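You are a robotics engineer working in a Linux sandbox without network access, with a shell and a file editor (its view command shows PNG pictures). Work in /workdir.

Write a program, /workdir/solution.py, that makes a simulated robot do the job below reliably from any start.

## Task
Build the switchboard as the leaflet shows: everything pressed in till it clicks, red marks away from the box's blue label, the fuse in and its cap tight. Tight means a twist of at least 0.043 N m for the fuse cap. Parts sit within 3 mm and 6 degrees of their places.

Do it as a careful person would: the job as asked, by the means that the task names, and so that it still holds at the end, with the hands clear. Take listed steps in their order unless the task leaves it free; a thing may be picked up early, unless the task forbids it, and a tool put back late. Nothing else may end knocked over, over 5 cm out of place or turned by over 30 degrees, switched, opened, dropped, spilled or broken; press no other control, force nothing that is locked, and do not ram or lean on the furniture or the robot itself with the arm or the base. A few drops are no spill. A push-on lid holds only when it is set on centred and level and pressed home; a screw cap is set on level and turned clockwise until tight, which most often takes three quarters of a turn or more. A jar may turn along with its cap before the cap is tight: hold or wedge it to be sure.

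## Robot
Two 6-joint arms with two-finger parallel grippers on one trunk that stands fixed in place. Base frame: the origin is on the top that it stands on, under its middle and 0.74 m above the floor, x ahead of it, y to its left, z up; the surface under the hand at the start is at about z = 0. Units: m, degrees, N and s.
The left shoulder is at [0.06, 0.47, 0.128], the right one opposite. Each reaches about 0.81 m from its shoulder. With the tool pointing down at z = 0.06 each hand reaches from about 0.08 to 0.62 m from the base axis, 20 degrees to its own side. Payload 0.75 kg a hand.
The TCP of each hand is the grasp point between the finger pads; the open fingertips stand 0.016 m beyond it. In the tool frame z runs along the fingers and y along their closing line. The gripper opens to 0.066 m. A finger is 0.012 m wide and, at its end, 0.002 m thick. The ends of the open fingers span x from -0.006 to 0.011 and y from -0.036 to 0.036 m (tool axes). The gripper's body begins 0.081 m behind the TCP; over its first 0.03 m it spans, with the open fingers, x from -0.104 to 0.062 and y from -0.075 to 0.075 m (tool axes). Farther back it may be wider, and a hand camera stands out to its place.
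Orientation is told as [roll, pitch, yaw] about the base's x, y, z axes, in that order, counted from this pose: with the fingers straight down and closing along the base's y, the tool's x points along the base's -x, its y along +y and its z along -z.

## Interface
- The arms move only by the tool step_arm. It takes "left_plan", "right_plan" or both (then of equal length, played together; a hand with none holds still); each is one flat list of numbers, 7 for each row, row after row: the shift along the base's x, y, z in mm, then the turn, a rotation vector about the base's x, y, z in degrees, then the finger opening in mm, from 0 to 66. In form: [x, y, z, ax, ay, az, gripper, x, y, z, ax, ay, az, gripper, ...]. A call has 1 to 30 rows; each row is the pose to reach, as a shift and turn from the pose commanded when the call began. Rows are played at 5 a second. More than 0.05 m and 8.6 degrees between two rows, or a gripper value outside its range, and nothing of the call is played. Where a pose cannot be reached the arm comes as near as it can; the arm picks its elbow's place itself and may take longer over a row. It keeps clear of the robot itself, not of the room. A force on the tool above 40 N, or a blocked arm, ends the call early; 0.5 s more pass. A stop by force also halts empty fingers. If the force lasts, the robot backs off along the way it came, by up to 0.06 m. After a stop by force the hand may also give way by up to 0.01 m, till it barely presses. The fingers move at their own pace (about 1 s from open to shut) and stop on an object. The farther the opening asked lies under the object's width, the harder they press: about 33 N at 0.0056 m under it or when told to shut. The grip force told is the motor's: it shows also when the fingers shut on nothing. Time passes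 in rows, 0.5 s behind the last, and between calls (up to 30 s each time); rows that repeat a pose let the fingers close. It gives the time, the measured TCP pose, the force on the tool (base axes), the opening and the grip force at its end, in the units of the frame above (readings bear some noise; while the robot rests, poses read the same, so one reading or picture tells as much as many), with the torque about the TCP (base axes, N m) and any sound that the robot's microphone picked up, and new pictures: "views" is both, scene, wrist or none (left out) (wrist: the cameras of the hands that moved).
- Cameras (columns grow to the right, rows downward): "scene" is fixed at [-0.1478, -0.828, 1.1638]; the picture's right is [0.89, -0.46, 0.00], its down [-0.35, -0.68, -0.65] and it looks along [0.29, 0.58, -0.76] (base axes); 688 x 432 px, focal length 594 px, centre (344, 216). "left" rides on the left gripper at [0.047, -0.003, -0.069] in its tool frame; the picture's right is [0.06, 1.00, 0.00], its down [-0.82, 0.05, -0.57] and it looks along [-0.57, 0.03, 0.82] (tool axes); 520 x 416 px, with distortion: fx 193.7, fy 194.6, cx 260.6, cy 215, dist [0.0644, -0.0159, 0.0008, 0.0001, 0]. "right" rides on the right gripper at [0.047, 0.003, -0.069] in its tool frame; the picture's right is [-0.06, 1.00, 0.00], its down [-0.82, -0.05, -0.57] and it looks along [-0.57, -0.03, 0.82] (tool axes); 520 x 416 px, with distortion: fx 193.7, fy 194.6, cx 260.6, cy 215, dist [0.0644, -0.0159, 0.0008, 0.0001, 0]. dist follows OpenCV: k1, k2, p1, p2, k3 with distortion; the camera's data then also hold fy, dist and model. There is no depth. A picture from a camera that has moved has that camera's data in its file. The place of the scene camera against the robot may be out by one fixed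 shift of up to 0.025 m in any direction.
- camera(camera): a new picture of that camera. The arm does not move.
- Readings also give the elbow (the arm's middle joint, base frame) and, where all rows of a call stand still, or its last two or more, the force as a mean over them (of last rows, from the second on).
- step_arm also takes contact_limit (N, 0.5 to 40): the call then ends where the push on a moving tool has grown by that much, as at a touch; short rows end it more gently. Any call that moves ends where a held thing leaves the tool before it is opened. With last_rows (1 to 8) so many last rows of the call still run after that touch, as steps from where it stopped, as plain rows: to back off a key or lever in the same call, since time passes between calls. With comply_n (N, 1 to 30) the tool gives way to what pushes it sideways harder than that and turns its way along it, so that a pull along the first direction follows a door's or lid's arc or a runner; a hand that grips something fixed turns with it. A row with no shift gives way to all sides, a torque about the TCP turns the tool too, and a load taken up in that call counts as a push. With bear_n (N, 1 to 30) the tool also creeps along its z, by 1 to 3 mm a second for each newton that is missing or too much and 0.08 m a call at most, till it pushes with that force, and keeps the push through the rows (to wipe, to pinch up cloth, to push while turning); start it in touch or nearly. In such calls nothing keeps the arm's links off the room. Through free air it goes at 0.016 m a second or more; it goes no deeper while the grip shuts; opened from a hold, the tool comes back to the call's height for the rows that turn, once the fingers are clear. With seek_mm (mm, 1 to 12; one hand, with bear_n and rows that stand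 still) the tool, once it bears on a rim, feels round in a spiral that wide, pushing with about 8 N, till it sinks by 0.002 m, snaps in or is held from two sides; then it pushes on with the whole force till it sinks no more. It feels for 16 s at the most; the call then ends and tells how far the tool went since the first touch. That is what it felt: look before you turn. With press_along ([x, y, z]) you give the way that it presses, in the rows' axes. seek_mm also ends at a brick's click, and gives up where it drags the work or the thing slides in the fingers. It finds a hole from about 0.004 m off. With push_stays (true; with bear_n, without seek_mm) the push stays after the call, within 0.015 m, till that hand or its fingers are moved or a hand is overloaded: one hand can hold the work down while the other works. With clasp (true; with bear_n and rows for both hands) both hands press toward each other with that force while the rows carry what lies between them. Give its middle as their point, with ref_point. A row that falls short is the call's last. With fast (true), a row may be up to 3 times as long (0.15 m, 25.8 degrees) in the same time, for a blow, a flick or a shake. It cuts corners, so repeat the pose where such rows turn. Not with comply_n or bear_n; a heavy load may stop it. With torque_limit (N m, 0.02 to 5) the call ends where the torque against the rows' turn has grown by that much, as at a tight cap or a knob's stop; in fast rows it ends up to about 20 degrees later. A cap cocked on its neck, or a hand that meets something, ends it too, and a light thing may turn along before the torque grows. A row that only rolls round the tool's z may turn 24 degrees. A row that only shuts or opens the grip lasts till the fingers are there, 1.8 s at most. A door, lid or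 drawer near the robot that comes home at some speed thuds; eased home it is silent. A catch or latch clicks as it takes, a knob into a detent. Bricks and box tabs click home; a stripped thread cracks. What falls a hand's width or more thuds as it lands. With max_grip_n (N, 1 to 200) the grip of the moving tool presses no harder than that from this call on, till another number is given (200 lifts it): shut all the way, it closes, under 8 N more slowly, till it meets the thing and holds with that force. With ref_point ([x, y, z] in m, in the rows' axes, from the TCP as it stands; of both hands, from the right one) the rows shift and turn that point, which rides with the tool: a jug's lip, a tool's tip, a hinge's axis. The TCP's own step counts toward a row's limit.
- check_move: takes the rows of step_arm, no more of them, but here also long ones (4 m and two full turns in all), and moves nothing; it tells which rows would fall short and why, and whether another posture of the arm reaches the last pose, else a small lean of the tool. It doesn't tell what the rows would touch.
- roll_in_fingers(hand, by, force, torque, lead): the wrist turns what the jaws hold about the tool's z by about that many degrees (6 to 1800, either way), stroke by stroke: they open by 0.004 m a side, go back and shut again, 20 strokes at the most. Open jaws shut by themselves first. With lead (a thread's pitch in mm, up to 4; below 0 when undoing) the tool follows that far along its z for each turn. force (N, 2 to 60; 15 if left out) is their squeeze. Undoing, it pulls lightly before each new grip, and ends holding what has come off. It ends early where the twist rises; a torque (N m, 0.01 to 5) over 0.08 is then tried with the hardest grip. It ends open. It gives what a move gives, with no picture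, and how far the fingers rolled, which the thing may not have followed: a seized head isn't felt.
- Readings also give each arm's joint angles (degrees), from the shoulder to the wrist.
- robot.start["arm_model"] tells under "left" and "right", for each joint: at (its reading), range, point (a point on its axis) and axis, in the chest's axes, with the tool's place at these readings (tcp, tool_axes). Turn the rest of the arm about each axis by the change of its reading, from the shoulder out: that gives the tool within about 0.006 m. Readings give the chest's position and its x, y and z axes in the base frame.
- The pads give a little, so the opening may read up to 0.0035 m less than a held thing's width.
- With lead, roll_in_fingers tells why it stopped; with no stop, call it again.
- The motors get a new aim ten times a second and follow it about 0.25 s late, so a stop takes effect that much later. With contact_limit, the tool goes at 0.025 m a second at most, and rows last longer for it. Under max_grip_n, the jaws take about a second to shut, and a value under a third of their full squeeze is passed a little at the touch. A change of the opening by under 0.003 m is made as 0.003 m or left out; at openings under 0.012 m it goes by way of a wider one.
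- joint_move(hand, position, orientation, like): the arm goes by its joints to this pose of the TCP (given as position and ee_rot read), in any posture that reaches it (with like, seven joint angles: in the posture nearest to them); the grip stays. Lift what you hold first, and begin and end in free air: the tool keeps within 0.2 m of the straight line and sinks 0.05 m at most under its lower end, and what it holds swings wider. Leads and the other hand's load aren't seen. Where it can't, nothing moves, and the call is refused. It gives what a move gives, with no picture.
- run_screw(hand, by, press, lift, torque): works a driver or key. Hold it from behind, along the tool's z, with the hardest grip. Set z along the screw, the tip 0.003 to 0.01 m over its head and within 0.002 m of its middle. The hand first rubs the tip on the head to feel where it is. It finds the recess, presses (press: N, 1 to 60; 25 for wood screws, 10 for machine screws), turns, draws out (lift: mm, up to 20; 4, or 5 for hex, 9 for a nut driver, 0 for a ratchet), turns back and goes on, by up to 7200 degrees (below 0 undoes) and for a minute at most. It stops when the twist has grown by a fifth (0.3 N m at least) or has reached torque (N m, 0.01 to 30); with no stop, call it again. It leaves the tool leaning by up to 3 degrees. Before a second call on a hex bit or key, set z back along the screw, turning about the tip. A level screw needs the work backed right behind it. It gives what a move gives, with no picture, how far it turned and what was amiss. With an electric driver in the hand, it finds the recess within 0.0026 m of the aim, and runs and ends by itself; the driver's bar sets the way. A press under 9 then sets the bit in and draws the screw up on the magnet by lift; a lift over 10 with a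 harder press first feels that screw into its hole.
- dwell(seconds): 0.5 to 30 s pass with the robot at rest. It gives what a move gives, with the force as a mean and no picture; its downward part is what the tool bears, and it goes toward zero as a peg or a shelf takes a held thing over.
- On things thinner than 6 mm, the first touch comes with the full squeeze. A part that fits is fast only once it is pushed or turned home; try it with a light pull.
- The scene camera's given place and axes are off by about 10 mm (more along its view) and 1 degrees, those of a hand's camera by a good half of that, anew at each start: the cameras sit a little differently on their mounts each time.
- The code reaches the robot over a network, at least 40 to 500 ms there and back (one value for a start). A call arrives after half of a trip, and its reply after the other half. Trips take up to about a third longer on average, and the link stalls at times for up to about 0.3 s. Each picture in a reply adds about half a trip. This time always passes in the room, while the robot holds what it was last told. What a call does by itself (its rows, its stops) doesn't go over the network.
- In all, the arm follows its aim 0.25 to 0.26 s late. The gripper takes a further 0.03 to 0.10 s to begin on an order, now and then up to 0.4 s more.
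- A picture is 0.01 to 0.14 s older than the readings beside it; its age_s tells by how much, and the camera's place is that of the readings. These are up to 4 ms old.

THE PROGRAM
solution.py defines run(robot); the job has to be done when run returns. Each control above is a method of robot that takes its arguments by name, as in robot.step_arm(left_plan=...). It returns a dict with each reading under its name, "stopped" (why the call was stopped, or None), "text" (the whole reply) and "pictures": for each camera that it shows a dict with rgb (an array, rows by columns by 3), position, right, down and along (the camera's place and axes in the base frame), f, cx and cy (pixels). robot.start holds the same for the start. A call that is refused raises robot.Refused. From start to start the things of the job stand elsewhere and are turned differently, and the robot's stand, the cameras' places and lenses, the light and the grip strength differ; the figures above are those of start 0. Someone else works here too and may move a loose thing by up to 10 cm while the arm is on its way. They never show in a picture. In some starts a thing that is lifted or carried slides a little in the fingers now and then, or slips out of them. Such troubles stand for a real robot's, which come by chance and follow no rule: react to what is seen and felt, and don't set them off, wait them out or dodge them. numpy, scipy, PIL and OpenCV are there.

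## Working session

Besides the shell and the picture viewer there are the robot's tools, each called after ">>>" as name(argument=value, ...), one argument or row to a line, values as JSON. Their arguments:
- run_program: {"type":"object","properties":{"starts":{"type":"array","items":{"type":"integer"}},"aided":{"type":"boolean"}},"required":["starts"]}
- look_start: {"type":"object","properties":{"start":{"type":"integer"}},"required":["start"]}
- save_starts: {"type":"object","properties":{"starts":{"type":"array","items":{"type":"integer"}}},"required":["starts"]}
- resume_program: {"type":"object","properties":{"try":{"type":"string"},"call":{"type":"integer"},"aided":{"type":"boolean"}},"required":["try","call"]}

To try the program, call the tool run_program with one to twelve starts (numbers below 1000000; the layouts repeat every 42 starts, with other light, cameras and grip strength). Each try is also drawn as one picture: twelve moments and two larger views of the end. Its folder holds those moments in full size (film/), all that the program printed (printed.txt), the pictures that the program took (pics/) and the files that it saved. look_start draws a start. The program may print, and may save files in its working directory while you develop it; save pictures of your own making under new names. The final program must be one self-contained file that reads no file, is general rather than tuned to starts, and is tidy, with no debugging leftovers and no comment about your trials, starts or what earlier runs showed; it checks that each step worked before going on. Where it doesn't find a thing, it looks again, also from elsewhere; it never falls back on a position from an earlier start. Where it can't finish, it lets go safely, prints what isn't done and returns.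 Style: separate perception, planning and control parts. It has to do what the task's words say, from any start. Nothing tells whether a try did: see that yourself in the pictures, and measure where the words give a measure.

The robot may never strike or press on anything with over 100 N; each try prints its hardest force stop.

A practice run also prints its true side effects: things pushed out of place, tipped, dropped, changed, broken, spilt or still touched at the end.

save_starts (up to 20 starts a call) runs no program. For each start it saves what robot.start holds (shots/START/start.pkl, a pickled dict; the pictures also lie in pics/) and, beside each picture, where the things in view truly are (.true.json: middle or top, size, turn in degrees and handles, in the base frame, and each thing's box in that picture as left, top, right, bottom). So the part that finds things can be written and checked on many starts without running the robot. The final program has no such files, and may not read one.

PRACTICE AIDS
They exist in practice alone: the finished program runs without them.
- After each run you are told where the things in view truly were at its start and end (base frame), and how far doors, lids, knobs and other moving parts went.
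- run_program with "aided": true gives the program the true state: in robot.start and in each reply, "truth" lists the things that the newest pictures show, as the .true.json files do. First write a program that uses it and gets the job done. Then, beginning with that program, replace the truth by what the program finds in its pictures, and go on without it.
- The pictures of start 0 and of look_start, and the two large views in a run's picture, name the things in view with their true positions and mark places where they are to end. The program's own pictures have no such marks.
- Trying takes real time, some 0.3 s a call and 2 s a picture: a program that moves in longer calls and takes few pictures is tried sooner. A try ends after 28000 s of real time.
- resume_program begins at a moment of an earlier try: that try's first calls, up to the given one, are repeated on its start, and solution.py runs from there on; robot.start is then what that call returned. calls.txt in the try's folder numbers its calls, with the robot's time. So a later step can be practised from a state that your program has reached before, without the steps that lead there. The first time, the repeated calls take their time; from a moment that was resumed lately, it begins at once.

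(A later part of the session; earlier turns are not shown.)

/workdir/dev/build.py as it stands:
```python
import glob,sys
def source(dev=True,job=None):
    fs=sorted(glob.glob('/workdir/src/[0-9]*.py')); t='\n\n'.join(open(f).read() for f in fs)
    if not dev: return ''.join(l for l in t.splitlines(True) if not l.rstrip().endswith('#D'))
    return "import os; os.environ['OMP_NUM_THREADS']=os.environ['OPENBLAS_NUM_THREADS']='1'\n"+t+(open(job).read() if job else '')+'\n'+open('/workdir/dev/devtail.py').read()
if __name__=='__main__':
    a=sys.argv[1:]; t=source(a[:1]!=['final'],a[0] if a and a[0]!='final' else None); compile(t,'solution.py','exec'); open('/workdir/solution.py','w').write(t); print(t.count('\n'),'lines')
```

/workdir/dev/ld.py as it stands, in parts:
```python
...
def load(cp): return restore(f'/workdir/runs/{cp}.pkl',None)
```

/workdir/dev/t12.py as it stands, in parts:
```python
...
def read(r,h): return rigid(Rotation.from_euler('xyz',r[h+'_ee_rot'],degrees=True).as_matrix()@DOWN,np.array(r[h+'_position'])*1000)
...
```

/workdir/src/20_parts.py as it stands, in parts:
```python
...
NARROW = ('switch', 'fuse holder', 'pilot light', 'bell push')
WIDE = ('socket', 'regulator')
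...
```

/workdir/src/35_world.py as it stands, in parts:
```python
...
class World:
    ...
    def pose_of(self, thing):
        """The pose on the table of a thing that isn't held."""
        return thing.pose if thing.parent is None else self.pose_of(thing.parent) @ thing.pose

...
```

```bash
cd /workdir; cat src/40_planning*
```

```text
# ======================================================================================================
# Planning
# ======================================================================================================

HOVER, JAW_ROOM = 40.0, 14.0
LEAFLET_SLOPE = 1.42


class Grips:
    """Ways to pinch a part: the tool's poses in the part's frame, the widths, and what speaks against each.

    A pinch is its middle, the closing line, the width, how far the tips reach past the middle, and its cost.
    Sheltered ones lie under an overhang, and can't be reached from the part's top.
    """

    def __init__(self, pinches, sheltered=()):
        poses, widths, costs = [], [], []
        for number, (middle, closing, width, depth, cost) in enumerate([*pinches, *sheltered]):
            first = X if abs(closing[2]) > 0.9 else -Z
            for across in (closing, -closing):
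                along = turn(np.arange(48)[:, None] * 7.5 * DEG * across) @ first
                if number >= len(pinches):
                    along = along[along[:, 2] > -0.1]
                rotation = np.stack([np.cross(across, along), np.broadcast_to(across, along.shape), along], -1)
                poses += list(rigid(rotation, middle + depth * along) @ shift(-TIP))
                widths += [width] * len(along)
                costs += [cost] * len(along)
        self.poses, self.widths, self.costs = np.array(poses), np.array(widths), np.array(costs)


def module_grips(kind):
    half, top = SHAPES[kind].high[0], min(SHAPES[kind].high[2], 34)
    pinches = [((0, 0, 26.5), Y, 45, 6, 0), ((0, 0, 26.5), X, 2 * half, 3.5, 1)]
    pinches += [((0, y, 26.5), X, 2 * half, 3.5, 5) for y in both(17)]
    if kind in WIDE:
        pinches += [((x, 0, 26.5), Y, 45, 5, 5) for x in both(17)]
    else:
        pinches += [((0, y, top / 2), Z, top, 5, 4 + abs(y) / 5) for y in (0, -14, 14)]
    return Grips(pinches, [((0, 0, 11), Y, 38.2, 6, 2)] + [((0, y, 9), X, 2 * half - 3.4, 3.5, 8) for y in both(11)])


def round_pinches(height, width, depth, cost=0):
    return [((0, 0, height), turn(angle * DEG * Z) @ X, width, depth, cost) for angle in range(0, 180, 15)]


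GRIPS = {kind: module_grips(kind) for kind in NARROW + WIDE}
GRIPS.update({
    'frame': Grips([((x, 0, height), Y, 58.6, depth, abs(x) / 20 + cost) for x in (0, -25, 25, -50, 50)
                    for height, depth, cost in ((5, 2.8, 0), (6, 1.5, 1))]),
    'knob': Grips(round_pinches(9, 24.8, 4.5) + round_pinches(8, 24.8, 1, 4)[::2]),
    'fuse cap': Grips(round_pinches(11, 18.3, 5) + round_pinches(9, 18.3, 1.5, 4)[::2]),
    'fuse': Grips(round_pinches(26, 6, 2) + [((0, 0, z), Y, 6, -2, 4) for z in (6, 26)])})
TURNING_GRIPS = Grips([((0, 0, 12), Y, 18.3, 5.5, 0)]).poses[np.r_[0:5, 44:48]]
TURNING_STEP = 8 * DEG

# Parts are pressed with the shut fingertips, a frame with a fingertip on each long rim.
TIP_POKES, RIM_POKES = Grips(round_pinches(0, 0, 0)), Grips([((0, 0, 0), Y, 51, 0, 0)])


def hand_outline():
    """Points on a hand, with how they spread as the jaws open, the room they want and the least they need."""
    points, spreads = [], []
    for back in (0, 5, 11, 19, 30, 44, 60, 78):
        for x in np.linspace(TIP_REAR[0] + EDGE_REAR[0] * back, TIP_FRONT[0] + EDGE_FRONT[0] * back, 2 + back // 25):
            for y in (0, JAW_ROOM / 2 + 2 + EDGE_FRONT[1] * back):
                points += [(x, side * y, TIP[2] - back) for side in both(1)]
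                spreads += both(0.5)
    body = lattice(np.linspace(-104, 62, 9), np.linspace(-75, 75, 9), (-81, -115))
    rim = (np.abs(body[:, 0] + 21) > 82) | (np.abs(body[:, 1]) > 74)
    body = body[rim | ((body[:, 2] > -90) & (np.arange(len(body)) % 4 == 0))]
    points = np.concatenate([points, body, lattice([64], (-22, 0, 22), [-57]), rod(45, (-150, -190, -230), sides=8)])
    spreads = np.pad(spreads, (0, len(points) - len(spreads)))
    back = np.minimum(TIP[2] - points[:, 2], 96)
    return points, spreads, 3.5 + 0.25 * back, 0.7 + 0.04 * back


OUTLINE, OUTLINE_SPREAD, ROOM_WANTED, ROOM_NEEDED = hand_outline()


def hand_points(poses, widths):
    """The outlines of hands at these poses, their jaws about things of these widths."""
    return apply(poses, OUTLINE) + (np.reshape(widths, (-1, 1)) * OUTLINE_SPREAD)[..., None] * poses[:, None, :3, 1]


def off_the_table(poses, widths, most=9):
    """Hand poses, raised as far as they need to be to keep clear of the table."""
    lack = (ROOM_NEEDED + 0.3 - hand_points(poses, widths)[..., 2]).max(1, initial=0)
    return shift(np.minimum(lack, most)[:, None] * Z) @ poses


class Relief:
    """How high the unknown things on the table may be, from the lines of sight that end on the bare table."""

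    CELL, CORNER, SIZE = 8.0, np.array([-240.0, -840, 0]), (145, 211, 46)
    LEVELS = np.array([0, 8, 16, 28, 40, 56, 72, 96, 120, 152, 184, 224, 264, 304])

    def __init__(self):
        self.places = lattice(*[np.arange(count) for count in self.SIZE[:2]]) * self.CELL + self.CORNER[:2]
        self.heights = np.full(len(self.places), 330.0)
        self.bare = np.zeros(len(self.places), bool)
        self.distances, self.sides = np.full(self.SIZE, 100.0), (-500, 500)

    def carve(self, view, camera):
        table = cv2.erode((view.labels == TABLE).astype(np.uint8), np.ones((4, 4), np.uint8)).astype(np.int8)
        near = norm(self.places - camera[:2, 3]) < 2.2 * camera[2, 3]
        for level in self.LEVELS[self.LEVELS < camera[2, 3] - 20]:
            cells = np.flatnonzero(near & (self.heights > level))
            points = np.c_[self.places[cells], np.full(len(cells), level)]
            steep = norm(points[:, :2] - camera[:2, 3]) < 3 * (camera[2, 3] - level)
            free = cells[steep & (view.label_at(apply(inverse(camera), points), table) == 1)]
            self.heights[free], self.bare[free] = level, self.bare[free] | (level == 0)

    def update(self, world):
        """Leaves out what is known by its shape, and what lies beside the table, and works out the distances."""
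        flat, grid = np.pad(self.places, ((0, 0), (0, 1))), self.SIZE[:2]
        for thing in world.standing():
            pose = world.pose_of(thing)
            gaps = thing.shape.distance(apply(inverse(pose), flat + apply(pose, thing.shape.middle)[2] * Z))
            self.heights[gaps < 20], self.bare[gaps < 8] = 0, True
        for middle, radius in FEET:
            self.heights[norm(self.places - middle) < radius + 25] = 0
        heights = ndimage.grey_opening(self.heights.reshape(grid), (2, 2))
        bare, ahead = ndimage.binary_opening(self.bare.reshape(grid)), self.places[:, 0].reshape(grid)
        covered = ~bare & (ndimage.uniform_filter1d(1.0 * bare, 15, axis=0, origin=-7) < 0.2) & (ahead > 400)
        foot = ndimage.median_filter(np.where(covered, ahead, np.inf).min(0), 5)
        heights = np.where(ahead >= foot, np.minimum(LEAFLET_SLOPE * (ahead - foot + self.CELL), 330), heights)
        sides = np.flatnonzero(bare.sum(0) > 25)
        self.sides = sides[[0, -1]] * self.CELL + self.CORNER[1]
        heights[:, :sides[0] + 3] = heights[:, sides[-1] - 2:] = heights[ahead < FEET[1][0][0]] = 0
        solid = np.arange(self.SIZE[2]) * self.CELL < heights[..., None]
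        self.distances = ndimage.distance_transform_edt(~solid) * self.CELL

    def distance(self, points):
        cells = np.clip(np.rint((points - self.CORNER) / self.CELL).astype(int), 0, np.array(self.SIZE) - 1)
        return self.distances[cells[..., 0], cells[..., 1], cells[..., 2]]


class Carry:
    """One carry of a part: with which hand and grip, and to where."""

    def __init__(self, hand, grip, width, target, final, cost):
        self.hand, self.grip, self.width, self.target, self.final, self.cost = hand, grip, width, target, final, cost


class Planner:
    """Chooses grips, places to set things down, viewpoints, and the ways between."""

    def __init__(self, world):
        self.world, self.relief = world, Relief()

    def gaps(self, points, without=(), horizon=30):
        """How far points are from the things and the robot's own posts, up to a horizon."""
        flat = points.reshape(-1, 3)
        gaps = np.minimum(self.relief.distance(flat), horizon)
        x, y, z = np.array(flat.T, np.float32)
        for middle, radius in POSTS:
            near = np.flatnonzero((x < middle[0] + radius + horizon) & (np.abs(y - middle[1]) < radius + horizon))
            gaps[near] = np.minimum(gaps[near], norm(flat[near, :2] - middle) - radius)
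        low = np.flatnonzero(z < 80 + horizon)
        x, y, z = x[low], y[low], z[low]
        for shape, pose in FOOTINGS:
            near = low[(x < pose[0, 3] + shape.high[0] + horizon) & (np.abs(y - pose[1, 3]) < shape.high[1] + horizon)]
            gaps[near] = np.minimum(gaps[near], shape.gap(flat[near] - pose[:3, 3]))
        for thing in self.world.standing():
            if thing not in without:
                pose = self.world.pose_of(thing)
                corners = apply(pose, thing.shape.corners)
                least, most = (corners.min(0) - horizon).tolist(), (corners.max(0) + horizon).tolist()
                near = low[(x > least[0]) & (x < most[0]) & (y > least[1]) & (y < most[1]) & (z < most[2])]
                gaps[near] = np.minimum(gaps[near], thing.shape.distance(apply(inverse(pose), flat[near])))
        return gaps.reshape(points.shape[:-1])

    def crowding(self, poses, widths, without=()):
        """For hand poses, how much room is lacking: 0 with all that is wanted, 1 with just what is needed."""
        points = hand_points(poses, widths)
        crowding = ((ROOM_WANTED - points[..., 2]) / (ROOM_WANTED - ROOM_NEEDED)).max(1, initial=0)
        fit = crowding <= 1
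        lack = (ROOM_WANTED - self.gaps(points[fit], without)) / (ROOM_WANTED - ROOM_NEEDED)
        crowding[fit] = np.maximum(crowding[fit], lack.max(1, initial=0))
        return crowding

    def room_cost(self, poses, widths, without=()):
        crowding = self.crowding(poses, widths, without)
        return np.where(crowding > 1, np.inf, 5 * crowding ** 2)

    def posture_cost(self, hand, poses):
        """Grows toward the end of the arm's reach, the joints' stops and the straight wrist."""
        joints = self.world.joints_for(hand, poses) / DEG
        spare = np.minimum(joints - JOINT_RANGE[:, 0] / DEG, JOINT_RANGE[:, 1] / DEG - joints).min(-1)
        lack = np.stack([(18 - spare) / 13, (50 - joints[..., 2]) / 26, (35 - joints[..., 4]) / 22]).clip(0)
        return np.where(lack.max(0) > 1, np.inf, 3 * (lack ** 2).sum(0))

    def in_the_open(self, place):
        """Whether a place is on our side of the table, and clear of everything tall."""
        return self.relief.sides[0] < place[1] < SHOULDER['left'][1] + 30 and self.relief.distance(place + 70 * Z) > 24

    def staging_places(self, thing):
        """Free spots on the table, spread over each arm's side and the ground that both can reach."""
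        spots = lattice(np.arange(120, 521, 20), np.arange(-500, 501, 20), [12])
        room = np.min([self.gaps(spots, [thing], 90), *((spots[:, 1:2] - self.relief.sides) * (1, -1) - 40).T], 0)
        reach = np.array([norm(spots[:, :2] - SHOULDER[hand][:2]) for hand in HANDS])
        chosen = []
        for wish, count in ((-np.maximum(reach.max(0) - 560, 0), 8), (-np.abs(reach[0] - 380) / 4, 6),
                            (-np.abs(reach[1] - 380) / 4, 6)):
            worth = np.where(room > 25, room + 0.6 * wish, -np.inf)
            for _ in range(count):
                for spot in chosen:
                    worth[norm(spots - spot) < 50] = -np.inf
                if np.isfinite(worth.max()):
                    chosen.append(spots[worth.argmax()])
        return chosen

    def staging_poses(self, thing):
        """Groups of poses to set a part down in: upright, or as it rests now, or on the way between."""
        rests = thing.shape.rests
        up = -thing.pose[2, :3] if thing.parent in HANDS else self.world.pose_of(thing)[2, :3]
        if thing.kind == 'knob':
            level = thing.pose[1, :3] if thing.parent in HANDS else np.cross(Z, up)
            rests = [rests[0], rests[1] @ planar(0, 0, round(-3 - heading(level) / (30 * DEG)) * 30 * DEG), rests[2]]
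        now = np.argmax([rest[2, :3] @ up for rest in rests])
        useful = {0, now, *((1, 2) if now == 5 or thing.parent in HANDS else (1,) if now == 2 and len(rests) == 3 else ())}
        useful &= set(range(len(rests)))
        if thing.kind == 'fuse':
            useful = [1]
        yaws = np.arange(0, 360, 30) * DEG
        return [planar(x, y, yaws) @ rests[k] for x, y, _ in self.staging_places(thing) for k in useful]

    def next_carry(self, thing, goals, goal_costs, allowed, width=None, host=None):
        """The first of the cheapest series of carries that brings a part to one of the goals, or None.

        Without goals it is to stand upright anywhere. A held part, of this width, keeps its grip for now.
        """
        grips, held = GRIPS[thing.kind], thing.parent in HANDS
        tools, widths, grip_costs = grips.poses, grips.widths, grips.costs
        if held:
            tools, widths = np.concatenate([tools, [inverse(thing.pose)]]), np.r_[widths, width]
            grip_costs = np.r_[grip_costs, np.inf]
        groups = [np.eye(4)[None] if held else self.world.pose_of(thing)[None], np.reshape(goals, (-1, 4, 4))]
        groups += self.staging_poses(thing)
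        places, group = np.concatenate(groups), np.repeat(np.arange(len(groups)), [len(g) for g in groups])
        lean = np.arccos(np.clip(-places[:, 2, :3] @ tools[:, :3, 2].T, -1, 1))
        level = np.abs(places[:, 2, :3] @ tools[:, :3, 1].T) < np.where(np.isfinite(grip_costs) & (group > 0)[:, None], 0.15, 0.6)
        place, tool = np.nonzero((lean < 56 * DEG) & level & (group >= held)[:, None])
        poses = places[place] @ tools[tool]
        cost = np.full((len(places), 2, len(tools)), np.inf, np.float32)
        for side, hand in enumerate(HANDS):
            within = norm(poses[:, :3, 3] - HAND_LENGTH * poses[:, :3, 2] - SHOULDER[hand]) < 625
            cost[place[within], side, tool[within]] = (
                self.posture_cost(hand, shift(HOVER * Z) @ poses[within])
                + (lean[place, tool] / DEG / np.where(group[place] == 1, 13, 45))[within] ** 2)
        ends = np.full(len(places), np.inf)
        ends[group == 1] = goal_costs
        if not len(goals):
            ends[(group > 1) & (places[:, 2, 2] > 0.99)] = 0
        checked, asked = set(), set()
        while True:
            steps, total = self._cheapest_carries(cost, ends, grip_costs, HANDS.index(thing.parent) if held else None)
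            if not steps:
                return None
            unchecked = {group[index] for index, _, _ in steps} - checked
            for number in unchecked:
                members = np.flatnonzero(group == number)
                index, tool = np.nonzero(np.isfinite(cost[members]).any(1))
                poses, as_held = places[members[index]] @ tools[tool], np.isinf(grip_costs[tool])
                poses[as_held] = off_the_table(poses[as_held], widths[tool][as_held])
                cost[members[index], :, tool] += self.room_cost(poses, widths[tool], [thing, host])[:, None]
                if number > 1:
                    points = apply(places[members], thing.shape.points[::6])
                    room = self.gaps(points, [thing]).min(1)
                    cost[members] += np.where(room < 8, np.inf, (np.maximum(30 - room, 0) / 12) ** 2)[:, None, None]
            checked |= unchecked
            if unchecked:
                continue
            for index, side, tool in set(steps) - asked:
                asked.add((index, side, tool))
                if not allowed(HANDS[side], places[index] @ tools[tool], widths[tool]):
                    cost[index, side, tool] = np.inf
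            if all(np.isfinite(cost[step]) for step in steps):
                index, side, tool = steps[0 if held else 1]
                note('  plan', thing.kind, total, [(HANDS[s][0], int(group[i]), int(lean[i, t] / DEG), round(float(cost[i, s, t]), 1)) for i, s, t in steps], len(checked), len(asked))  #D
                return Carry(HANDS[side], tools[tool], widths[tool], places[index], group[index] == 1, total)

    @staticmethod
    def _cheapest_carries(cost, ends, grip_costs, holder):
        """The takings and settings down, as (place, hand, grip), of the best way from place 0 or from a hand."""
        stages, to_go = [], ends
        for _ in range(4):
            arrive = cost + to_go[:, None, None].astype(np.float32)
            onward = arrive.min(0)
            stages.append((to_go, arrive.argmin(0), onward + grip_costs + 6))
            better = np.minimum(ends, (cost + stages[-1][2].astype(np.float32)).min((1, 2)))
            if np.allclose(better, to_go):
                break
            to_go = better
        _, target, onward = stages[-1]
        if holder is None:
            steps, place, total = [], 0, (cost[0] + onward).min()
        else:
            place = target[holder, -1]
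            steps, total = [(place, holder, cost.shape[2] - 1)], cost[place, holder, -1] + stages[-1][0][place]
            stages.pop()
        if not np.isfinite(total):
            return [], total
        for _, target, onward in stages[::-1]:
            if np.isinf(ends[place]):
                side, tool = np.unravel_index((cost[place] + onward).argmin(), onward.shape)
                steps += [(place, side, tool), (target[side, tool], side, tool)]
                place = target[side, tool]
        return steps, total

    def laying_pose(self, thing, width):
        """Where the hand, pointing down, can let its load down on the table just as it hangs."""
        height = max(-apply(rigid(DOWN) @ thing.pose, thing.shape.corners)[:, 2].min(), TIP[2] + 2)
        yaws = np.arange(0, 360, 30) * DEG
        poses = np.concatenate([planar(x, y, yaws, height) for x, y, _ in self.staging_places(thing)]) @ rigid(DOWN)
        return poses[(self.posture_cost(thing.parent, shift(HOVER * Z) @ poses) + 9 * self.crowding(poses, width)).argmin()]

    def poke(self, thing, spot, hands):
        """The hand, pose and opening with which the fingertips bear best on a spot of a part in the box."""
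        pokes = RIM_POKES if thing.kind == 'frame' else TIP_POKES
        poses, opening = self.world.pose_of(thing) @ shift(spot) @ pokes.poses[pokes.poses[:, 2, 2] < -0.7], pokes.widths[0]
        contents = [other for other in self.world.things if other.parent is self.world.box]
        cost = (angle_between(poses[:, :3, 2], -Z) / (12 * DEG)) ** 2 + self.room_cost(poses, opening - JAW_ROOM, contents)
        costs = np.array([cost + self.posture_cost(hand, shift(HOVER * Z) @ poses) + 2 * (hand != hands[0]) for hand in hands])
        side, best = np.unravel_index(costs.argmin(), costs.shape)
        if np.isinf(costs.min()):
            raise Trouble(f'the {thing.kind} is out of reach for pressing')
        return hands[side], poses[best], opening

    def stroke(self, seat, grips, hands, without):
        """The hand, and its poses in a seat's frame, for a long and upright clockwise turn about the seat's axis."""
        spins, options = planar(0, 0, -np.arange(0, 2 * np.pi - 1e-6, TURNING_STEP)), []
        for hand, grip in itertools.product(hands, grips):
            poses = seat @ spins @ grip
            free = self.posture_cost(hand, shift(HOVER * Z) @ poses) + self.room_cost(poses, 18, without) < 7
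            counts = [np.r_[np.roll(free, -first), False].argmin() for first in range(len(free))]
            if max(counts) > 1:
                cost = (angle_between(grip[:3, 2], -Z) / (10 * DEG)) ** 2 + 40 / (max(counts) - 1)
                options.append((cost, hand, np.roll(spins, -np.argmax(counts), 0)[:max(counts)] @ grip))
        if not options:
            raise Trouble('there is no room to turn the cap')
        return min(options, key=lambda option: option[0])[1:]

    def viewpoints(self, point, facing=Z, distances=(150, 200, 260), tried=(), hands=HANDS, without=()):
        """Hands and poses from which a point is seen squarely to a face and unlike before, the best first."""
        azimuth, height, distance, aside = lattice(np.arange(0, 360, 15) * DEG, np.array([30, 42, 55, 70, 85]) * DEG,
                                                   distances, np.array([0, 15, 28]) * DEG).T
        toward = np.c_[np.cos(azimuth) * np.cos(height), np.sin(azimuth) * np.cos(height), np.sin(height)]
        right = np.c_[-np.sin(azimuth), np.cos(azimuth), 0 * azimuth]
        along = (turn(-aside[:, None] * right) @ -toward[..., None])[..., 0]
        cameras = rigid(np.stack([right, np.cross(along, right), along], -1), point + distance[:, None] * toward)
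        cost = aside - 3 * np.log(np.maximum(toward @ facing - 0.15, 1e-4) * (150 / distance) ** 2)
        for before in tried:
            cost += 6 * np.maximum(1 - norm(cameras[:, :3, 3] - before) / 90, 0)
        scene = [(thing.shape, shift(-point) @ self.world.pose_of(thing)) for thing in self.world.standing() if thing not in without]
        cost += 8 * np.isfinite(render(scene, toward)[0])
        options = []
        for hand in hands:
            poses = cameras @ inverse(self.world.mounts[hand])
            total = cost + self.posture_cost(hand, poses)
            best = np.argsort(total)[:300]
            total = total[best] + 2 * self.room_cost(shift(-15 * Z) @ poses[best], OPEN - JAW_ROOM)
            options += [(worth, hand, pose) for worth, pose in zip(total, poses[best]) if worth < 18]
        options.sort(key=lambda option: option[0])
        while options:
            _, hand, pose = options[0]
            yield hand, pose
            options = [option for option in options if option[1] != hand or norm(option[2][:3, 3] - pose[:3, 3]) > 45]

    def routes(self, hand, joints, goal, width, load=None):
        """Paths of joint angles to a pose, straight or over a higher or nearer way, the clearest first."""
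        world, options = self.world, []
        start, end = world.hand_pose(hand, joints), world.joints_for(hand, goal)
        for height, reach in ((0, 700), (100, 595), (150, 590), (220, 570), (220, 440), (300, 540), (300, 420)):
            corners = [joints, end]
            if height:
                corners[1:1] = [within_range(world.joints_for(hand, raised(hand, pose, height, reach))) for pose in (start, goal)]
            path = np.concatenate([joint_steps(a, b) for a, b in zip(corners, corners[1:])])
            poses = np.array([world.hand_pose(hand, angles) for angles in path])
            crowding = self.crowding(poses, width)
            low = apply(poses, TIP[None])
            if load is not None:
                low = apply(poses @ load.pose, load.shape.points[::10])
            gaps = np.minimum(self.gaps(low), low[..., 2]).min(1)
            crowding = np.maximum(crowding, (28 - gaps) / 22)
            options.append((len(path) / 30 + (crowding ** 2).sum() + 50 * np.maximum(crowding - 0.9, 0).sum(), path))
        note('  route', [round(float(o[0]), 1) for o in options]) if min(o[0] for o in options) > 5 else 0  #D
        options.sort(key=lambda option: option[0])
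        return [path for cost, path in options if cost < 2 * options[0][0] + 25]


POSTS = [(FEET[0][0], 40)] + [(SHOULDER[hand][:2], 70) for hand in HANDS]


def raised(hand, pose, height, reach):
    """A pose lifted to a height, and drawn in till the wrist is within a reach of the shoulder."""
    pose = shift(max(height - pose[2, 3], 0) * Z) @ pose
    wrist = pose[:3, 3] - HAND_LENGTH * pose[:3, 2] - SHOULDER[hand]
    allowed = np.sqrt(max(reach ** 2 - wrist[2] ** 2, 200 ** 2))
    return shift(min(allowed / norm(wrist[:2]) - 1, 0) * wrist * (1, 1, 0)) @ pose


def within_range(joints):
    return np.clip(joints, JOINT_RANGE[:, 0] + 5 * DEG, JOINT_RANGE[:, 1] - 5 * DEG)


def near_the_body(poses):
    return min((norm(poses[..., :2, 3] - middle) - radius).min() for middle, radius in POSTS) < 170


def joint_steps(first, last):
    count = int((np.abs(last - first) / (np.array([3, 3, 4, 7, 5, 7]) * DEG)).max()) + 1
    return first + (last - first) * np.arange(1, count + 1)[:, None] / count


def radial_pose(hand, azimuth, reach, height, lean=0):
    """The hand pointing down, its camera toward the shoulder. The azimuth counts toward the other arm."""
    return (shift(SHOULDER[hand] * (1, 1, 0)) @ planar(0, 0, -SIDE[hand] * azimuth * DEG)
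            @ rigid(turn(-lean * DEG * Y) @ DOWN, (reach, 0, height)))


def survey_poses(hand, aside=0):
    outer = hand == 'right'
    for reach, height, lean, azimuths in ((200, 270, -20, (-25, 35, 95)[not outer:]), (300, 270, 0, (85, 50, 15, -20)[:3 + outer]),
                                          (410, 250, 0, (-25, 5, 40, 75)[not outer:]), (470, 240, 20, (62, 40, 17, -5)[:3 + outer])):
        for azimuth in azimuths:
            yield radial_pose(hand, azimuth + aside, reach, height, lean)
```

```bash
cd /workdir; grep -v "route\|check " runs/038_start3/notes.txt | cut -c1-170 | head -90; cat dev/t13.py
```

```text
[6 p3] left mount [-0.26  2.87 -9.56 -0.55  0.01 -0.12] 0.84
[14 p6] right mount [-1.91  2.96  5.03  0.39  0.26  0.23] 0.99
[85 p32]   fix_box [0.89, 0.89, 0.89, 0.82]
[85 p32]   fix_box [0.88, 0.88, 0.88]
[85 p32]   fix_box [0.9, 0.9, 0.9]
[85 p32]   fix_box [0.54, 0.86, 0.84]
[85 p32]   fix_box [0.95, 0.95, 0.95]
[85 p32]   fix_box [0.94, 0.94, 0.94]
[85 p32]   fix_box [0.69, 0.69, 0.74]
[85 p32]   fix_box [0.96, 0.96, 0.96]
[85 p32]   fix_box [0.94, 0.94, 0.94]
[85 p32]   fix_box [0.64, 0.67, 0.61]
[85 p32]   fix_box [0.84, 0.84, 0.84]
[85 p32]   fix_box [0.93, 0.93, 0.93]
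[85 p32]   fix_box [0.76, 0.77, 0.76]
[85 p32]   adopt? regulator True [ 218. -518.   21.] score 0.94 in 0.97 around 1.00 shown 1.00 0
[85 p32]   adopt? regulator True [  70. -295.   20.] score 0.84 in 0.97 around 0.87 shown 1.00 0
[85 p32]   adopt? regulator True [ 273. -399.   21.] score 0.78 in 0.98 around 0.98 shown 1.00 0
[85 p32]   adopt? frame True [ 292. -246.    4.] score 1.00 in 0.99 around 0.93 shown 1.00 0
[85 p32]   adopt? block True [ 414. -342.    8.] score 0.80 in 0.86 around 0.94 shown 1.00 0
[85 p32]   adopt? knob True [ 203. -137.    8.] score 0.96 in 0.73 around 1.00 shown 1.00 0
[85 p32]   adopt? fuse cap True [ 537. -410.    9.] score 1.00 in 0.88 around 1.00 shown 1.00 0
[85 p32]    measure fuse cap False score 1.00 len 24 in 0.87 shown 1.00 d [ 0.84 -0.22 -0.   -0.02 -0.05 -0.21]
[85 p32]   adopt? fuse cap True [ 538. -410.    9.] score 1.00 in 0.92 around 1.00 shown 1.00 0
[85 p32]   adopt? fuse holder True [492. -23.  10.] score 1.00 in 0.88 around 1.00 shown 1.00 0
[85 p32]   adopt? fuse holder True [201. 131.  10.] score 0.90 in 0.80 around 0.97 shown 1.00 0
[85 p32]   adopt? fuse holder True [298. 108.  10.] score 0.99 in 0.83 around 1.00 shown 1.00 0
[85 p32]   adopt? fuse holder True [435.  49.  11.] score 1.00 in 0.93 around 0.97 shown 1.00 0
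[85 p32]   adopt? fuse holder True [408. 178.  11.] score 0.89 in 0.72 around 1.00 shown 1.00 0
[85 p32]   adopt? frame True [170. 300.   4.] score 0.95 in 0.69 around 0.91 shown 0.79 0
[85 p32]   adopt? block True [258. 427.   8.] score 0.54 in 0.92 around 0.82 shown 1.00 0
[85 p32]    measure frame False score 0.29 len 130 in 0.40 shown 0.88 d [-1.27 -0.63 -0.36 -0.05  0.   -0.11]
[85 p32]    measure block False score 0.29 len 101 in 0.74 shown 0.96 d [-3.19 -0.51  8.1   0.11 -0.4   0.36]
[85 p32]   adopt? frame True [177. 302.   6.] score 0.96 in 0.99 around 0.95 shown 0.87 1
[85 p32]    measure block False score 0.37 len 55 in 0.93 shown 0.84 d [-0.39 -0.56  0.03  0.1  -0.09 -1.37]
[85 p32]   adopt? fuse holder True [569. 200.  11.] score 0.82 in 0.91 around 0.94 shown 1.00 0
[85 p32] CHECKPOINT 14 call 85
[87 p33]   inspect switch 1000.06 259.40
[89 p33]   plan switch 16.50 [('l', 0, 32, 3.0), ('l', 10, 52, 1.5), ('r', 10, 0, 0.0), ('r', 1, 0, 0.0)] 17 4
[91 p34]    measure fuse holder False score 0.45 len 241 in 0.95 shown 0.86 d [-1.83  0.7   0.54 -0.02 -0.22 -0.08]
[91 p34]   take switch 16 True [-0.04 -1.05  0.81 -0.17 -0.05 -0.01]
[93 p35]   take switch 0 True [ 0.03 -1.11  0.86 -0.17 -0.22 -0.01]
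[95 p35]   grip [-1.1   0.72  0.06] opening 43.80 45.00
[97 p36]   held [-1.53  0.08 -0.1   0.03  1.58  0.42]
[99 p36]   plan switch 8.18 [('l', 14, 54, 2.2), ('r', 14, 0, 0.0), ('r', 1, 0, 0.0)] 10 3
[105 p37]   set down [-0.56 -0.87  0.85 -0.31  0.3   0.03]
[108 p38]   plan switch 6.00 [('r', 0, 0, 0.0), ('r', 1, 0, 0.0)] 2 2
[114 p39]   take switch 16 True [-0.16 -0.47  0.02 -0.05  0.3   0.02]
[116 p40]   take switch 0 True [-0.21 -0.48  0.02 -0.12  0.59  0.04]
[119 p40]   grip [-0.45 -0.31 -0.73] opening 43.80 45.00
[121 p41]   held [-0.83  0.02 -0.64  0.04  0.87  0.06]
[121 p41]   plan switch 0.40 [('r', 1, 0, 0.4)] 1 1
[127 p43]   align [-0.99  1.76  1.55  0.21  0.31  0.16] [ 0.06 -0.05 -0.04 -0.01  0.03  0.01] True
[137 p43]   insert [0. 0. 0.] [-0.1   0.36  3.55  0.21  0.33 -0.03]
[138 p43]    bear 14 [-0.3 -1.7 11.6] [-0.23 -0.03  0.41]
[140 p44]   inserted [ 0.09 -0.03  0.52 -0.04  0.13 -0.06]
[140 p44]   let go at 5.52
[143 p45]   rest [-0.05 -0.05  5.81 -0.15  0.02  0.02]
[152 p46]    borne 10.22 [-0.9 -0.6  5.4]
[154 p46]    bear 10 [ 0.3  0.2 13. ] [-1.6   0.72 -0.21]
[155 p46]     heard heard: snap
[155 p46]    bear 15 [-0.9 -0.6 12.1] [-0.91  0.08 -5.23]
[159 p47]   pushed switch True True [-0.11  0.07  0.02 -0.03 -0.15  0.02]
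[159 p47]   SEATED 0 switch True [-0.11  0.07  0.02 -0.03 -0.15  0.02]
[159 p47] CHECKPOINT 13 call 159
[160 p47]   plan socket 6.00 [('r', 0, 0, 0.0), ('r', 1, 0, 0.0)] 2 2
[163 p48]   take socket 16 True [-0.02 -0.06 -0.   -0.02  0.1   0.13]
[165 p49]   take socket 0 True [-0.01  0.03  0.02  0.05  0.18  0.11]
[168 p49]   grip [-0.7  -0.29  1.17] opening 43.80 45.00
[170 p50]   held [-0.45  0.06  1.    0.09  0.37  0.02]
[170 p50]   plan socket 0.00 [('r', 1, 0, 0.0)] 1 1
[176 p52]   align [ 1.96 -0.86  1.07 -0.44 -0.12  0.12] [ 0.2  -0.38  0.23 -0.09 -0.13 -0.02] True
[185 p52]   insert [0. 0. 0.] [ 0.14 -0.24 -0.94 -0.15 -0.01  0.13]
[186 p53]   inserted [ 0.26 -0.36 -1.43 -0.26 -0.13  0.17]
[186 p53]   let go at 3.57
[189 p54]   rest [ 0.09 -0.16  1.31  0.   -0.08  0.1 ]
[197 p55]    borne 5.10 [0.7 1.3 7. ]
[199 p55]    bear 10 [ 1.1  0.  12.6] [-0.12  1.11 -0.31]
[200 p55]     heard heard: snap
[200 p55]    bear 15 [-1.  -1.3 16.2] [-0.02  0.8  -1.41]
[204 p56]   pushed socket True True [ 0.    0.01 -0.15  0.12  0.07  0.03]
[204 p56]   SEATED 1 socket True [ 0.    0.01 -0.15  0.12  0.07  0.03]
[204 p56] CHECKPOINT 12 call 204
[210 p57]   inspect switch 328.41 124.57
[212 p57]   plan switch 14.48 [('l', 0, 32, 1.0), ('l', 12, 52, 1.5), ('r', 12, 0, 0.0), ('r', 1, 0, 0.0)] 9 4
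[214 p58]   take switch 16 True [ 0.    0.01  0.12  0.06 -0.1   0.04]
[216 p59]   take switch 0 True [-0.01 -0.01  0.15  0.07 -0.19  0.06]
[219 p59]   grip [-0.38 -0.85  0.31] opening 43.80 45.00
[221 p60]   held [-0.57  0.09  0.94  0.18  0.77 -0.23]
[223 p60]   plan switch 7.69 [('l', 17, 53, 1.7), ('r', 17, 0, 0.0), ('r', 1, 0, 0.0)] 8 3
exec(open('/workdir/dev/off.py').read())
VERBOSE=len(sys.argv)==2
_n=note
if not VERBOSE: note=lambda *a:0
LAY=pickle.load(open('/workdir/dev/layouts.pkl','rb'))
for run in sys.argv[1:]:
    L=load(run); V=[]; casts={h:[] for h in HANDS}
    for n,k,r in L[1:]:
        for h in r.get('pictures') or {}:
            if h!='scene' and len(V)<32:
                p=dict(r['pictures'][h]); p['rgb']=cv2.imdecode(p['rgb'],1); v=View(p,h,solve_joints(h,rd(r,h)),r[h+'_opening']*1000,casts[h]); casts[h]=(casts[h]+[v.cast])[:18]; V.append(v)
    w=World(); t0=time.time()
    for h in HANDS: w.mounts[h]=find_mount([v for v in V[:6] if v.hand==h])[0]
    S=V[6:]; ok=learn_world(w,S); t1=time.time()
    for k,v in enumerate(S): note('view',k); w.sweep(v)
    print(run,ok,'t',round(t1-t0,1),round(time.time()-t1,1),'n',len(w.things)); o=[]
    T=[(NAME[t['name']],np.array(t['centre'])*1000,t) for t in LAY[int(run.split('start')[1])%42] if t['name'] in NAME]
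    for t in w.things:
        c=apply(t.pose,t.shape.middle); k,cc,tt=min(T,key=lambda u:norm(u[1]-c)+5*(u[0]=='fuse'))
        dy=(heading(t.pose[:,1])/DEG-90-tt['yaw']+180/t.shape.turns)%(360/t.shape.turns)-180/t.shape.turns
        o.append(f"{t.kind[:6]}{'' if k==t.kind else '!='+k} {norm((c-cc)[:2]):.0f}mm {dy:.0f}d q{t.best_fit:.2f} k{min(t.kind_margin,999):.0f}")
    print('   ','; '.join(o))
```

```bash
cd /workdir; grep -v "route\|check \|bear \|take \|align\|grip \|held \|insert\|let go\|rest \|borne\|heard\|pushed\|plan " runs/038_start3/notes.txt | cut -c1-190 | sed -n 36,130p; python - <<'E'
import pickle,numpy as np
L=pickle.load(open('/workdir/dev/layouts.pkl','rb'))
for t in L[3]: print(t['name'],np.round(np.array(t['centre'])*1000),t.get('yaw'))
E
```

```text
[85 p32]   adopt? fuse holder True [569. 200.  11.] score 0.82 in 0.91 around 0.94 shown 1.00 0
[85 p32] CHECKPOINT 14 call 85
[87 p33]   inspect switch 1000.06 259.40
[91 p34]    measure fuse holder False score 0.45 len 241 in 0.95 shown 0.86 d [-1.83  0.7   0.54 -0.02 -0.22 -0.08]
[105 p37]   set down [-0.56 -0.87  0.85 -0.31  0.3   0.03]
[159 p47]   SEATED 0 switch True [-0.11  0.07  0.02 -0.03 -0.15  0.02]
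[159 p47] CHECKPOINT 13 call 159
[204 p56]   SEATED 1 socket True [ 0.    0.01 -0.15  0.12  0.07  0.03]
[204 p56] CHECKPOINT 12 call 204
[210 p57]   inspect switch 328.41 124.57
[225 p60] DROP switch [137. -20.  78.] in box [ -73. -217.   78.]
[228 p60] TROUBLE the switch slipped out of the fingers
[228 p60]   SEARCH switch [139.19 -52.52   0.  ] [[536.0, -49.0, 18.0], [535.0, 120.0, 22.0], [276.0, -397.0, 22.0], [-45.0, 113.0, 17.0], [-50.0, 62.0, 17.0], [-45.0, -302.0, 22.0], [-57.0,
[239 p62]   adopt? fuse holder True [187. 125.  18.] score 0.79 in 0.87 around 0.96 shown 1.00 0
[245 p63]   inspect switch 898.06 319.00
[287 p72]   SEATED 2 switch True [ 0.04 -0.05 -0.06  0.16  0.    0.09]
[287 p72] CHECKPOINT 11 call 287
[301 p75] DROP socket [ 404. -187.   87.] in box [93. 51. 87.]
[304 p75] TROUBLE the socket slipped out of the fingers
[304 p75]   SEARCH socket [ 389.05 -133.37    0.  ] [[536.0, -49.0, 18.0], [535.0, 120.0, 22.0], [276.0, -397.0, 22.0], [198.0, 128.0, 22.0], [-45.0, 113.0, 17.0], [-50.0, 62.0, 17.0], [259.
[313 p77]   adopt? fuse holder True [ 401. -258.   11.] score 0.76 in 0.91 around 0.69 shown 0.98 0
[317 p78]    measure fuse holder False score 0.32 len 93 in 0.74 shown 1.00 d [-2.69  0.98 -0.07 -0.28 -0.65  0.  ]
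[317 p78]   adopt? regulator True [ 393. -243.   22.] score 0.50 in 0.92 around 0.69 shown 1.00 1
[321 p79]   inspect socket 476.65 898.49
[325 p80]    SLID socket True 0.61 0.92 [-1.9  -0.2  -0.23  0.18  4.16  0.65]
[340 p83]   set down [ 1.58 -0.6   0.79  0.21 -0.22 -0.29]
[379 p92]    measure knob False score 0.50 len 84 in 0.59 shown 1.00 d [-0.21 -0.14  0.05  0.14 -0.07 -0.08]
[390 p93]   SEATED 3 socket True [ 0.02  0.01 -0.1   0.06 -0.1  -0.02]
[390 p93] CHECKPOINT 10 call 390
[418 p97]   set down [-0.03 -0.18  0.59  0.04  0.09  0.  ]
[441 p102]   set down [ 0.11  0.09  0.79  0.22 -0.13  0.26]
[497 p112]   SEATED 4 fuse holder True [ 0.01  0.08 -0.68  0.14 -0.01  0.04]
[497 p112] CHECKPOINT 9 call 497
[505 p114]    measure box False score 0.00 len 25 in 0.81 shown 0.63 d [ 0.05 -0.03  0.05 -0.    0.01  0.  ]
[505 p114]    measure fuse holder False score 0.51 len 190 in 0.48 shown 0.81 d [-0.09 -0.97 -0.68  0.53 -0.75  0.07]
[505 p114]    measure pilot light False score 0.64 len 419 in 0.11 shown 1.00 d [-0.54 -0.04 -0.46  0.05 -0.23 -0.08]
[510 p115]    measure box False score 0.76 len 187 in 0.11 shown 0.22 d [ 1.62  0.2   0.83 -0.14  0.21 -0.03]
[519 p116]   set down [-0.03  1.15  1.86  0.17 -0.07 -0.2 ]
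[572 p126]   SEATED 5 pilot light True [ 0.06  0.05  0.59  0.06  0.12 -0.13]
[572 p126] CHECKPOINT 8 call 572
[579 p127]   inspect switch 102.49 89.55
[593 p130] DROP switch [514. 212. 210.] in box [-307.  161.  210.]
[596 p130] TROUBLE the switch slipped out of the fingers
[596 p130]   SEARCH switch [484.46 187.51   0.  ] [[536.0, -49.0, 18.0], [573.0, 207.0, 19.0], [536.0, -134.0, 19.0], [394.0, -264.0, 22.0], [195.0, 69.0, 12.0], [276.0, -397.0, 22.0], [198.
[606 p133]   adopt? fuse holder True [549. 176.  17.] score 0.82 in 0.88 around 0.81 shown 1.00 0
[631 p137]   set down [ 1.27 -1.08 -1.87  0.17 -0.11  0.32]
[648 p142]    measure fuse holder False score 0.42 len 188 in 0.96 shown 0.88 d [-0.31  0.11 -0.13  0.23 -0.15  0.02]
[651 p142]   set down [-1.83 -0.86  0.13  0.09 -0.25 -0.1 ]
[676 p148]   set down [-0.65  0.67  2.05  0.35  0.15  0.35]
[727 p158]   SEATED 6 switch True [ 0.01 -0.15  0.    0.38 -0.05  0.05]
[727 p158] CHECKPOINT 7 call 727
[727 p158]   SEARCH bell push [484.46 187.51   0.  ] [[534.0, -49.0, 18.0], [550.0, 182.0, 15.0], [536.0, -134.0, 19.0], [140.0, 88.0, 12.0], [394.0, -264.0, 22.0], [195.0, 69.0, 12.0], [276
[740 p161]   FALLEN? bell push 3 -0.05 0.18 middle [561.31  86.09  19.98] tilt 142.29
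[753 p164]   FALLEN? bell push 3 0.00 0.15 middle [ 299.23 -157.63   60.64] tilt 87.33
[775 p169]    measure block False score 0.39 len 237 in 0.76 shown 0.93 d [ 3.45 -3.27  1.69  0.07  0.19 -0.02]
[840 p189]    measure fuse cap False score 1.00 len 20 in 0.96 shown 0.95 d [ 6.09 -0.98 -8.12 -0.26 -0.08 -0.01]
[870 p201]   FALLEN? bell push 7 0.30 0.20 middle [560.56 -94.04  14.06] tilt 93.64
[882 p204]   FALLEN? bell push 7 0.35 0.20 middle [559.6  106.74  18.76] tilt 111.65
[892 p207]   FALLEN? bell push 7 0.80 0.16 middle [558.05 117.94  12.25] tilt 90.89
[904 p210]   FALLEN? bell push 5 0.17 0.09 middle [379.35 405.67  22.88] tilt 54.80
[915 p213]   FALLEN? bell push 7 -0.01 0.20 middle [ 558.21 -187.55   23.65] tilt 128.02
[926 p216]   FALLEN? bell push 7 0.17 0.20 middle [384.84 387.61  22.03] tilt 55.19
[943 p219]   FALLEN? bell push 7 0.06 0.06 middle [  5.6  -48.61  49.6 ] tilt 161.67
[965 p222]   FALLEN? bell push 7 0.12 0.09 middle [-85.43 172.88  24.08] tilt 92.70
[1009 p239]    measure fuse cap False score 1.00 len 24 in 0.90 shown 1.00 d [ 6.44  1.03 -9.6  -0.36 -0.51  0.01]
[1009 p239]   adopt? fuse cap True [ 537. -409.    9.] score 1.00 in 0.86 around 1.00 shown 1.00 1
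[1009 p239]    measure fuse cap False score 1.00 len 24 in 0.86 shown 1.00 d [ 1.2   0.84  0.18 -0.   -0.03  0.62]
[1015 p242]   adopt? fuse cap True [ 537. -409.    9.] score 1.00 in 0.91 around 1.00 shown 1.00 0
[1027 p248] TROUBLE no bell push was found
[1027 p248]   SEARCH bell push [484.46 187.51   0.  ] [[268.0, 423.0, 10.0], [534.0, -52.0, 18.0], [536.0, 125.0, 22.0], [550.0, 182.0, 15.0], [535.0, -135.0, 20.0], [411.0, 382.0, 12.0], [1
[1037 p251]   FALLEN? bell push 3 -0.10 0.22 middle [559.03  88.43  20.07] tilt 140.76
[1050 p254]   FALLEN? bell push 3 0.00 0.15 middle [398.71  -0.92  48.89] tilt 85.65
[1133 p279]    measure fuse cap False score 1.00 len 22 in 0.93 shown 1.00 d [ 7.1  -1.3  -9.47 -0.09 -0.27  0.09]
[1166 p291]   FALLEN? bell push 6 0.12 0.17 middle [271.16 419.4   14.81] tilt 53.83
[1179 p294]   FALLEN? bell push 7 0.66 0.24 middle [562.41  42.45  18.25] tilt 113.61
[1189 p297]   FALLEN? bell push 7 0.26 0.14 middle [363.99 427.68  23.05] tilt 53.67
[1199 p300]   FALLEN? bell push 7 0.61 0.22 middle [562.3  119.44  16.2 ] tilt 114.59
[1209 p303]   FALLEN? bell push 7 0.90 0.20 middle [559.37 129.07  17.3 ] tilt 94.63
[1219 p306]   FALLEN? bell push 7 0.25 0.18 middle [ 557.1  -190.45   21.08] tilt 112.38
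[1229 p309]   FALLEN? bell push 7 0.19 0.28 middle [ 559.67 -184.31   17.83] tilt 110.53
[1240 p312]   FALLEN? bell push 4 0.00 0.24 middle [   0.11 -378.18   27.88] tilt 111.76
[1286 p329]    measure fuse cap False score 1.00 len 24 in 0.90 shown 1.00 d [ 5.87  0.57 -8.83  0.29 -0.58  0.02]
[1286 p329]   adopt? fuse cap True [ 537. -410.    9.] score 1.00 in 0.85 around 1.00 shown 1.00 1
[1286 p329]    measure fuse cap False score 1.00 len 24 in 0.84 shown 1.00 d [ 1.57  0.59  0.22  0.   -0.04  0.16]
[1292 p332]   adopt? fuse cap True [ 537. -409.    9.] score 1.00 in 0.88 around 1.00 shown 1.00 0
[1304 p338] TROUBLE no bell push was found
[1304 p338]   SEARCH bell push [484.46 187.51   0.  ] [[267.0, 422.0, 10.0], [570.0, 142.0, 13.0], [534.0, -54.0, 17.0], [410.0, 382.0, 12.0], [566.0, -232.0, 22.0], [353.0, 396.0, 12.0], [-
[1314 p341]   FALLEN? bell push 3 0.76 0.28 middle [561.57  45.64  21.01] tilt 77.66
[1329 p344]   FALLEN? bell push 3 0.01 0.20 middle [401.32 -22.6   62.14] tilt 142.83
[1420 p369]    measure fuse cap False score 1.00 len 24 in 0.91 shown 0.99 d [  7.48  -3.59 -11.01  -0.23  -0.26   0.06]
[1452 p381]   FALLEN? bell push 7 0.20 0.13 middle [267.46 422.02  14.81] tilt 58.87
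[1460 p384]   FALLEN? bell push 7 0.79 0.25 middle [560.    43.61  21.49] tilt 89.54
[1472 p387]   FALLEN? bell push 7 0.36 0.16 middle [ 569.03 -112.48   20.97] tilt 108.04
[1482 p390]   FALLEN? bell push 7 0.18 0.10 middle [269.96 422.13  18.63] tilt 55.25
[1490 p393]   FALLEN? bell push 7 0.30 0.13 middle [267.01 425.5   14.35] tilt 53.90
switchboard box [350. -95.  20.] -90.0
cartridge fuse [ 413. -342.   21.] -109.0
switch module [563. 198.  11.] -147.0
socket module [ 218. -518.   16.] -134.0
switch module [403. 178.  11.] 56.0
socket module [ 273. -400.   16.] 172.0
fuse holder module [294. 107.  11.] 68.0
pilot light module [430.  47.  10.] -126.0
switch module [196. 129.  11.] 169.0
bell push module [486. -25.  10.] -149.0
fan regulator module [  69. -297.   21.] 3.0
regulator knob [ 202. -139.    8.] -175.0
fuse cap [ 536. -409.    9.] 8.0
cover frame [173. 296.   4.] -55.0
cover frame [ 290. -247.    4.] 15.0
fuse block [ 413. -342.    8.] -109.0
```

```bash
cd /workdir; cat dev/ld.py; cat > dev/t48.py <<'E'
import sys
exec(open('/workdir/dev/ld.py').read())
for cp in sys.argv[2:]:
    j=load(sys.argv[1]+'/cp_'+cp); w=j.world
    print(cp,'; '.join(f"{t.kind}{'*' if t.parent else ''} {w.pose_of(t)[:2,3].round()} k{min(t.kind_margin,999):.0f} q{t.best_fit:.2f}" for t in w.things if t.kind in NARROW+WIDE))
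E
python dev/t48.py 038_start3 14 13 12 11 10 9 8 7
```

```text
"""load(cp): a checkpoint with the present sources."""
import os; os.environ['OMP_NUM_THREADS']=os.environ['OPENBLAS_NUM_THREADS']='1'
import build
exec(build.source())
def note(*a): print(*[f'{x:.2f}' if isinstance(x,(float,np.floating)) else x for x in a])
def load(cp): return restore(f'/workdir/runs/{cp}.pkl',None)
14 socket [ 218. -518.] k254 q1.00; regulator [  70. -295.] k226 q1.00; socket [ 274. -399.] k276 q1.00; fuse holder [475. -32.] k0 q1.00; switch [182. 135.] k39 q1.00; fuse holder [304. 126.] k198 q0.99; pilot light [423.  36.] k126 q1.00; switch [416. 195.] k279 q1.00; fuse holder [553. 191.] k0 q0.81
13 socket [ 219. -517.] k254 q1.00; regulator [  71. -294.] k232 q1.00; socket [ 274. -399.] k276 q1.00; fuse holder [475. -33.] k0 q1.00; switch [183. 135.] k39 q1.00; fuse holder [305. 126.] k198 q0.99; pilot light [424.  36.] k126 q1.00; switch* [392. -37.] k999 q1.00; fuse holder [553. 191.] k0 q0.97
12 socket [ 219. -517.] k254 q1.00; regulator [  70. -294.] k508 q1.00; socket* [392. -71.] k276 q1.00; fuse holder [475. -33.] k0 q1.00; switch [183. 135.] k39 q1.00; fuse holder [305. 126.] k198 q0.99; pilot light [423.  36.] k126 q1.00; switch* [392. -37.] k999 q1.00; fuse holder [553. 191.] k0 q0.97
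11 socket [ 218. -517.] k254 q1.00; regulator [  70. -295.] k508 q1.00; socket* [392. -71.] k276 q1.00; fuse holder [475. -34.] k0 q1.00; fuse holder [304. 125.] k198 q0.99; pilot light [423.  35.] k126 q1.00; switch* [392. -37.] k999 q1.00; fuse holder [553. 190.] k0 q0.97; switch* [ 392. -105.] k898 q1.00
10 regulator [  70. -295.] k508 q1.00; socket* [392. -72.] k276 q1.00; fuse holder [474. -34.] k0 q1.00; fuse holder [304. 125.] k198 q0.99; pilot light [423.  35.] k126 q1.00; switch* [392. -38.] k999 q1.00; fuse holder [553. 189.] k0 q0.97; switch* [ 392. -105.] k898 q1.00; socket* [ 392. -139.] k477 q0.99
9 regulator [  70. -295.] k508 q1.00; socket* [391. -72.] k276 q1.00; fuse holder [474. -34.] k0 q1.00; fuse holder* [313. -38.] k198 q1.00; pilot light [423.  35.] k126 q1.00; switch* [391. -38.] k999 q1.00; fuse holder [553. 189.] k0 q0.97; switch* [ 391. -106.] k898 q1.00; socket* [ 391. -140.] k477 q0.99
8 regulator [  70. -295.] k508 q1.00; socket* [392. -72.] k276 q1.00; fuse holder [474. -34.] k180 q1.00; fuse holder* [314. -39.] k198 q1.00; pilot light* [314. -61.] k999 q1.00; switch* [392. -39.] k999 q1.00; fuse holder [553. 189.] k0 q0.97; switch* [ 392. -106.] k898 q1.00; socket* [ 392. -140.] k477 q0.99
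7 regulator [  71. -295.] k508 q1.00; socket* [392. -71.] k276 q1.00; fuse holder [474. -32.] k180 q1.00; fuse holder* [314. -38.] k198 q1.00; pilot light* [314. -60.] k999 q1.00; switch* [392. -38.] k999 q1.00; switch* [ 392. -105.] k898 q1.00; socket* [ 392. -139.] k477 q0.99; switch* [314. -83.] k999 q1.00
```

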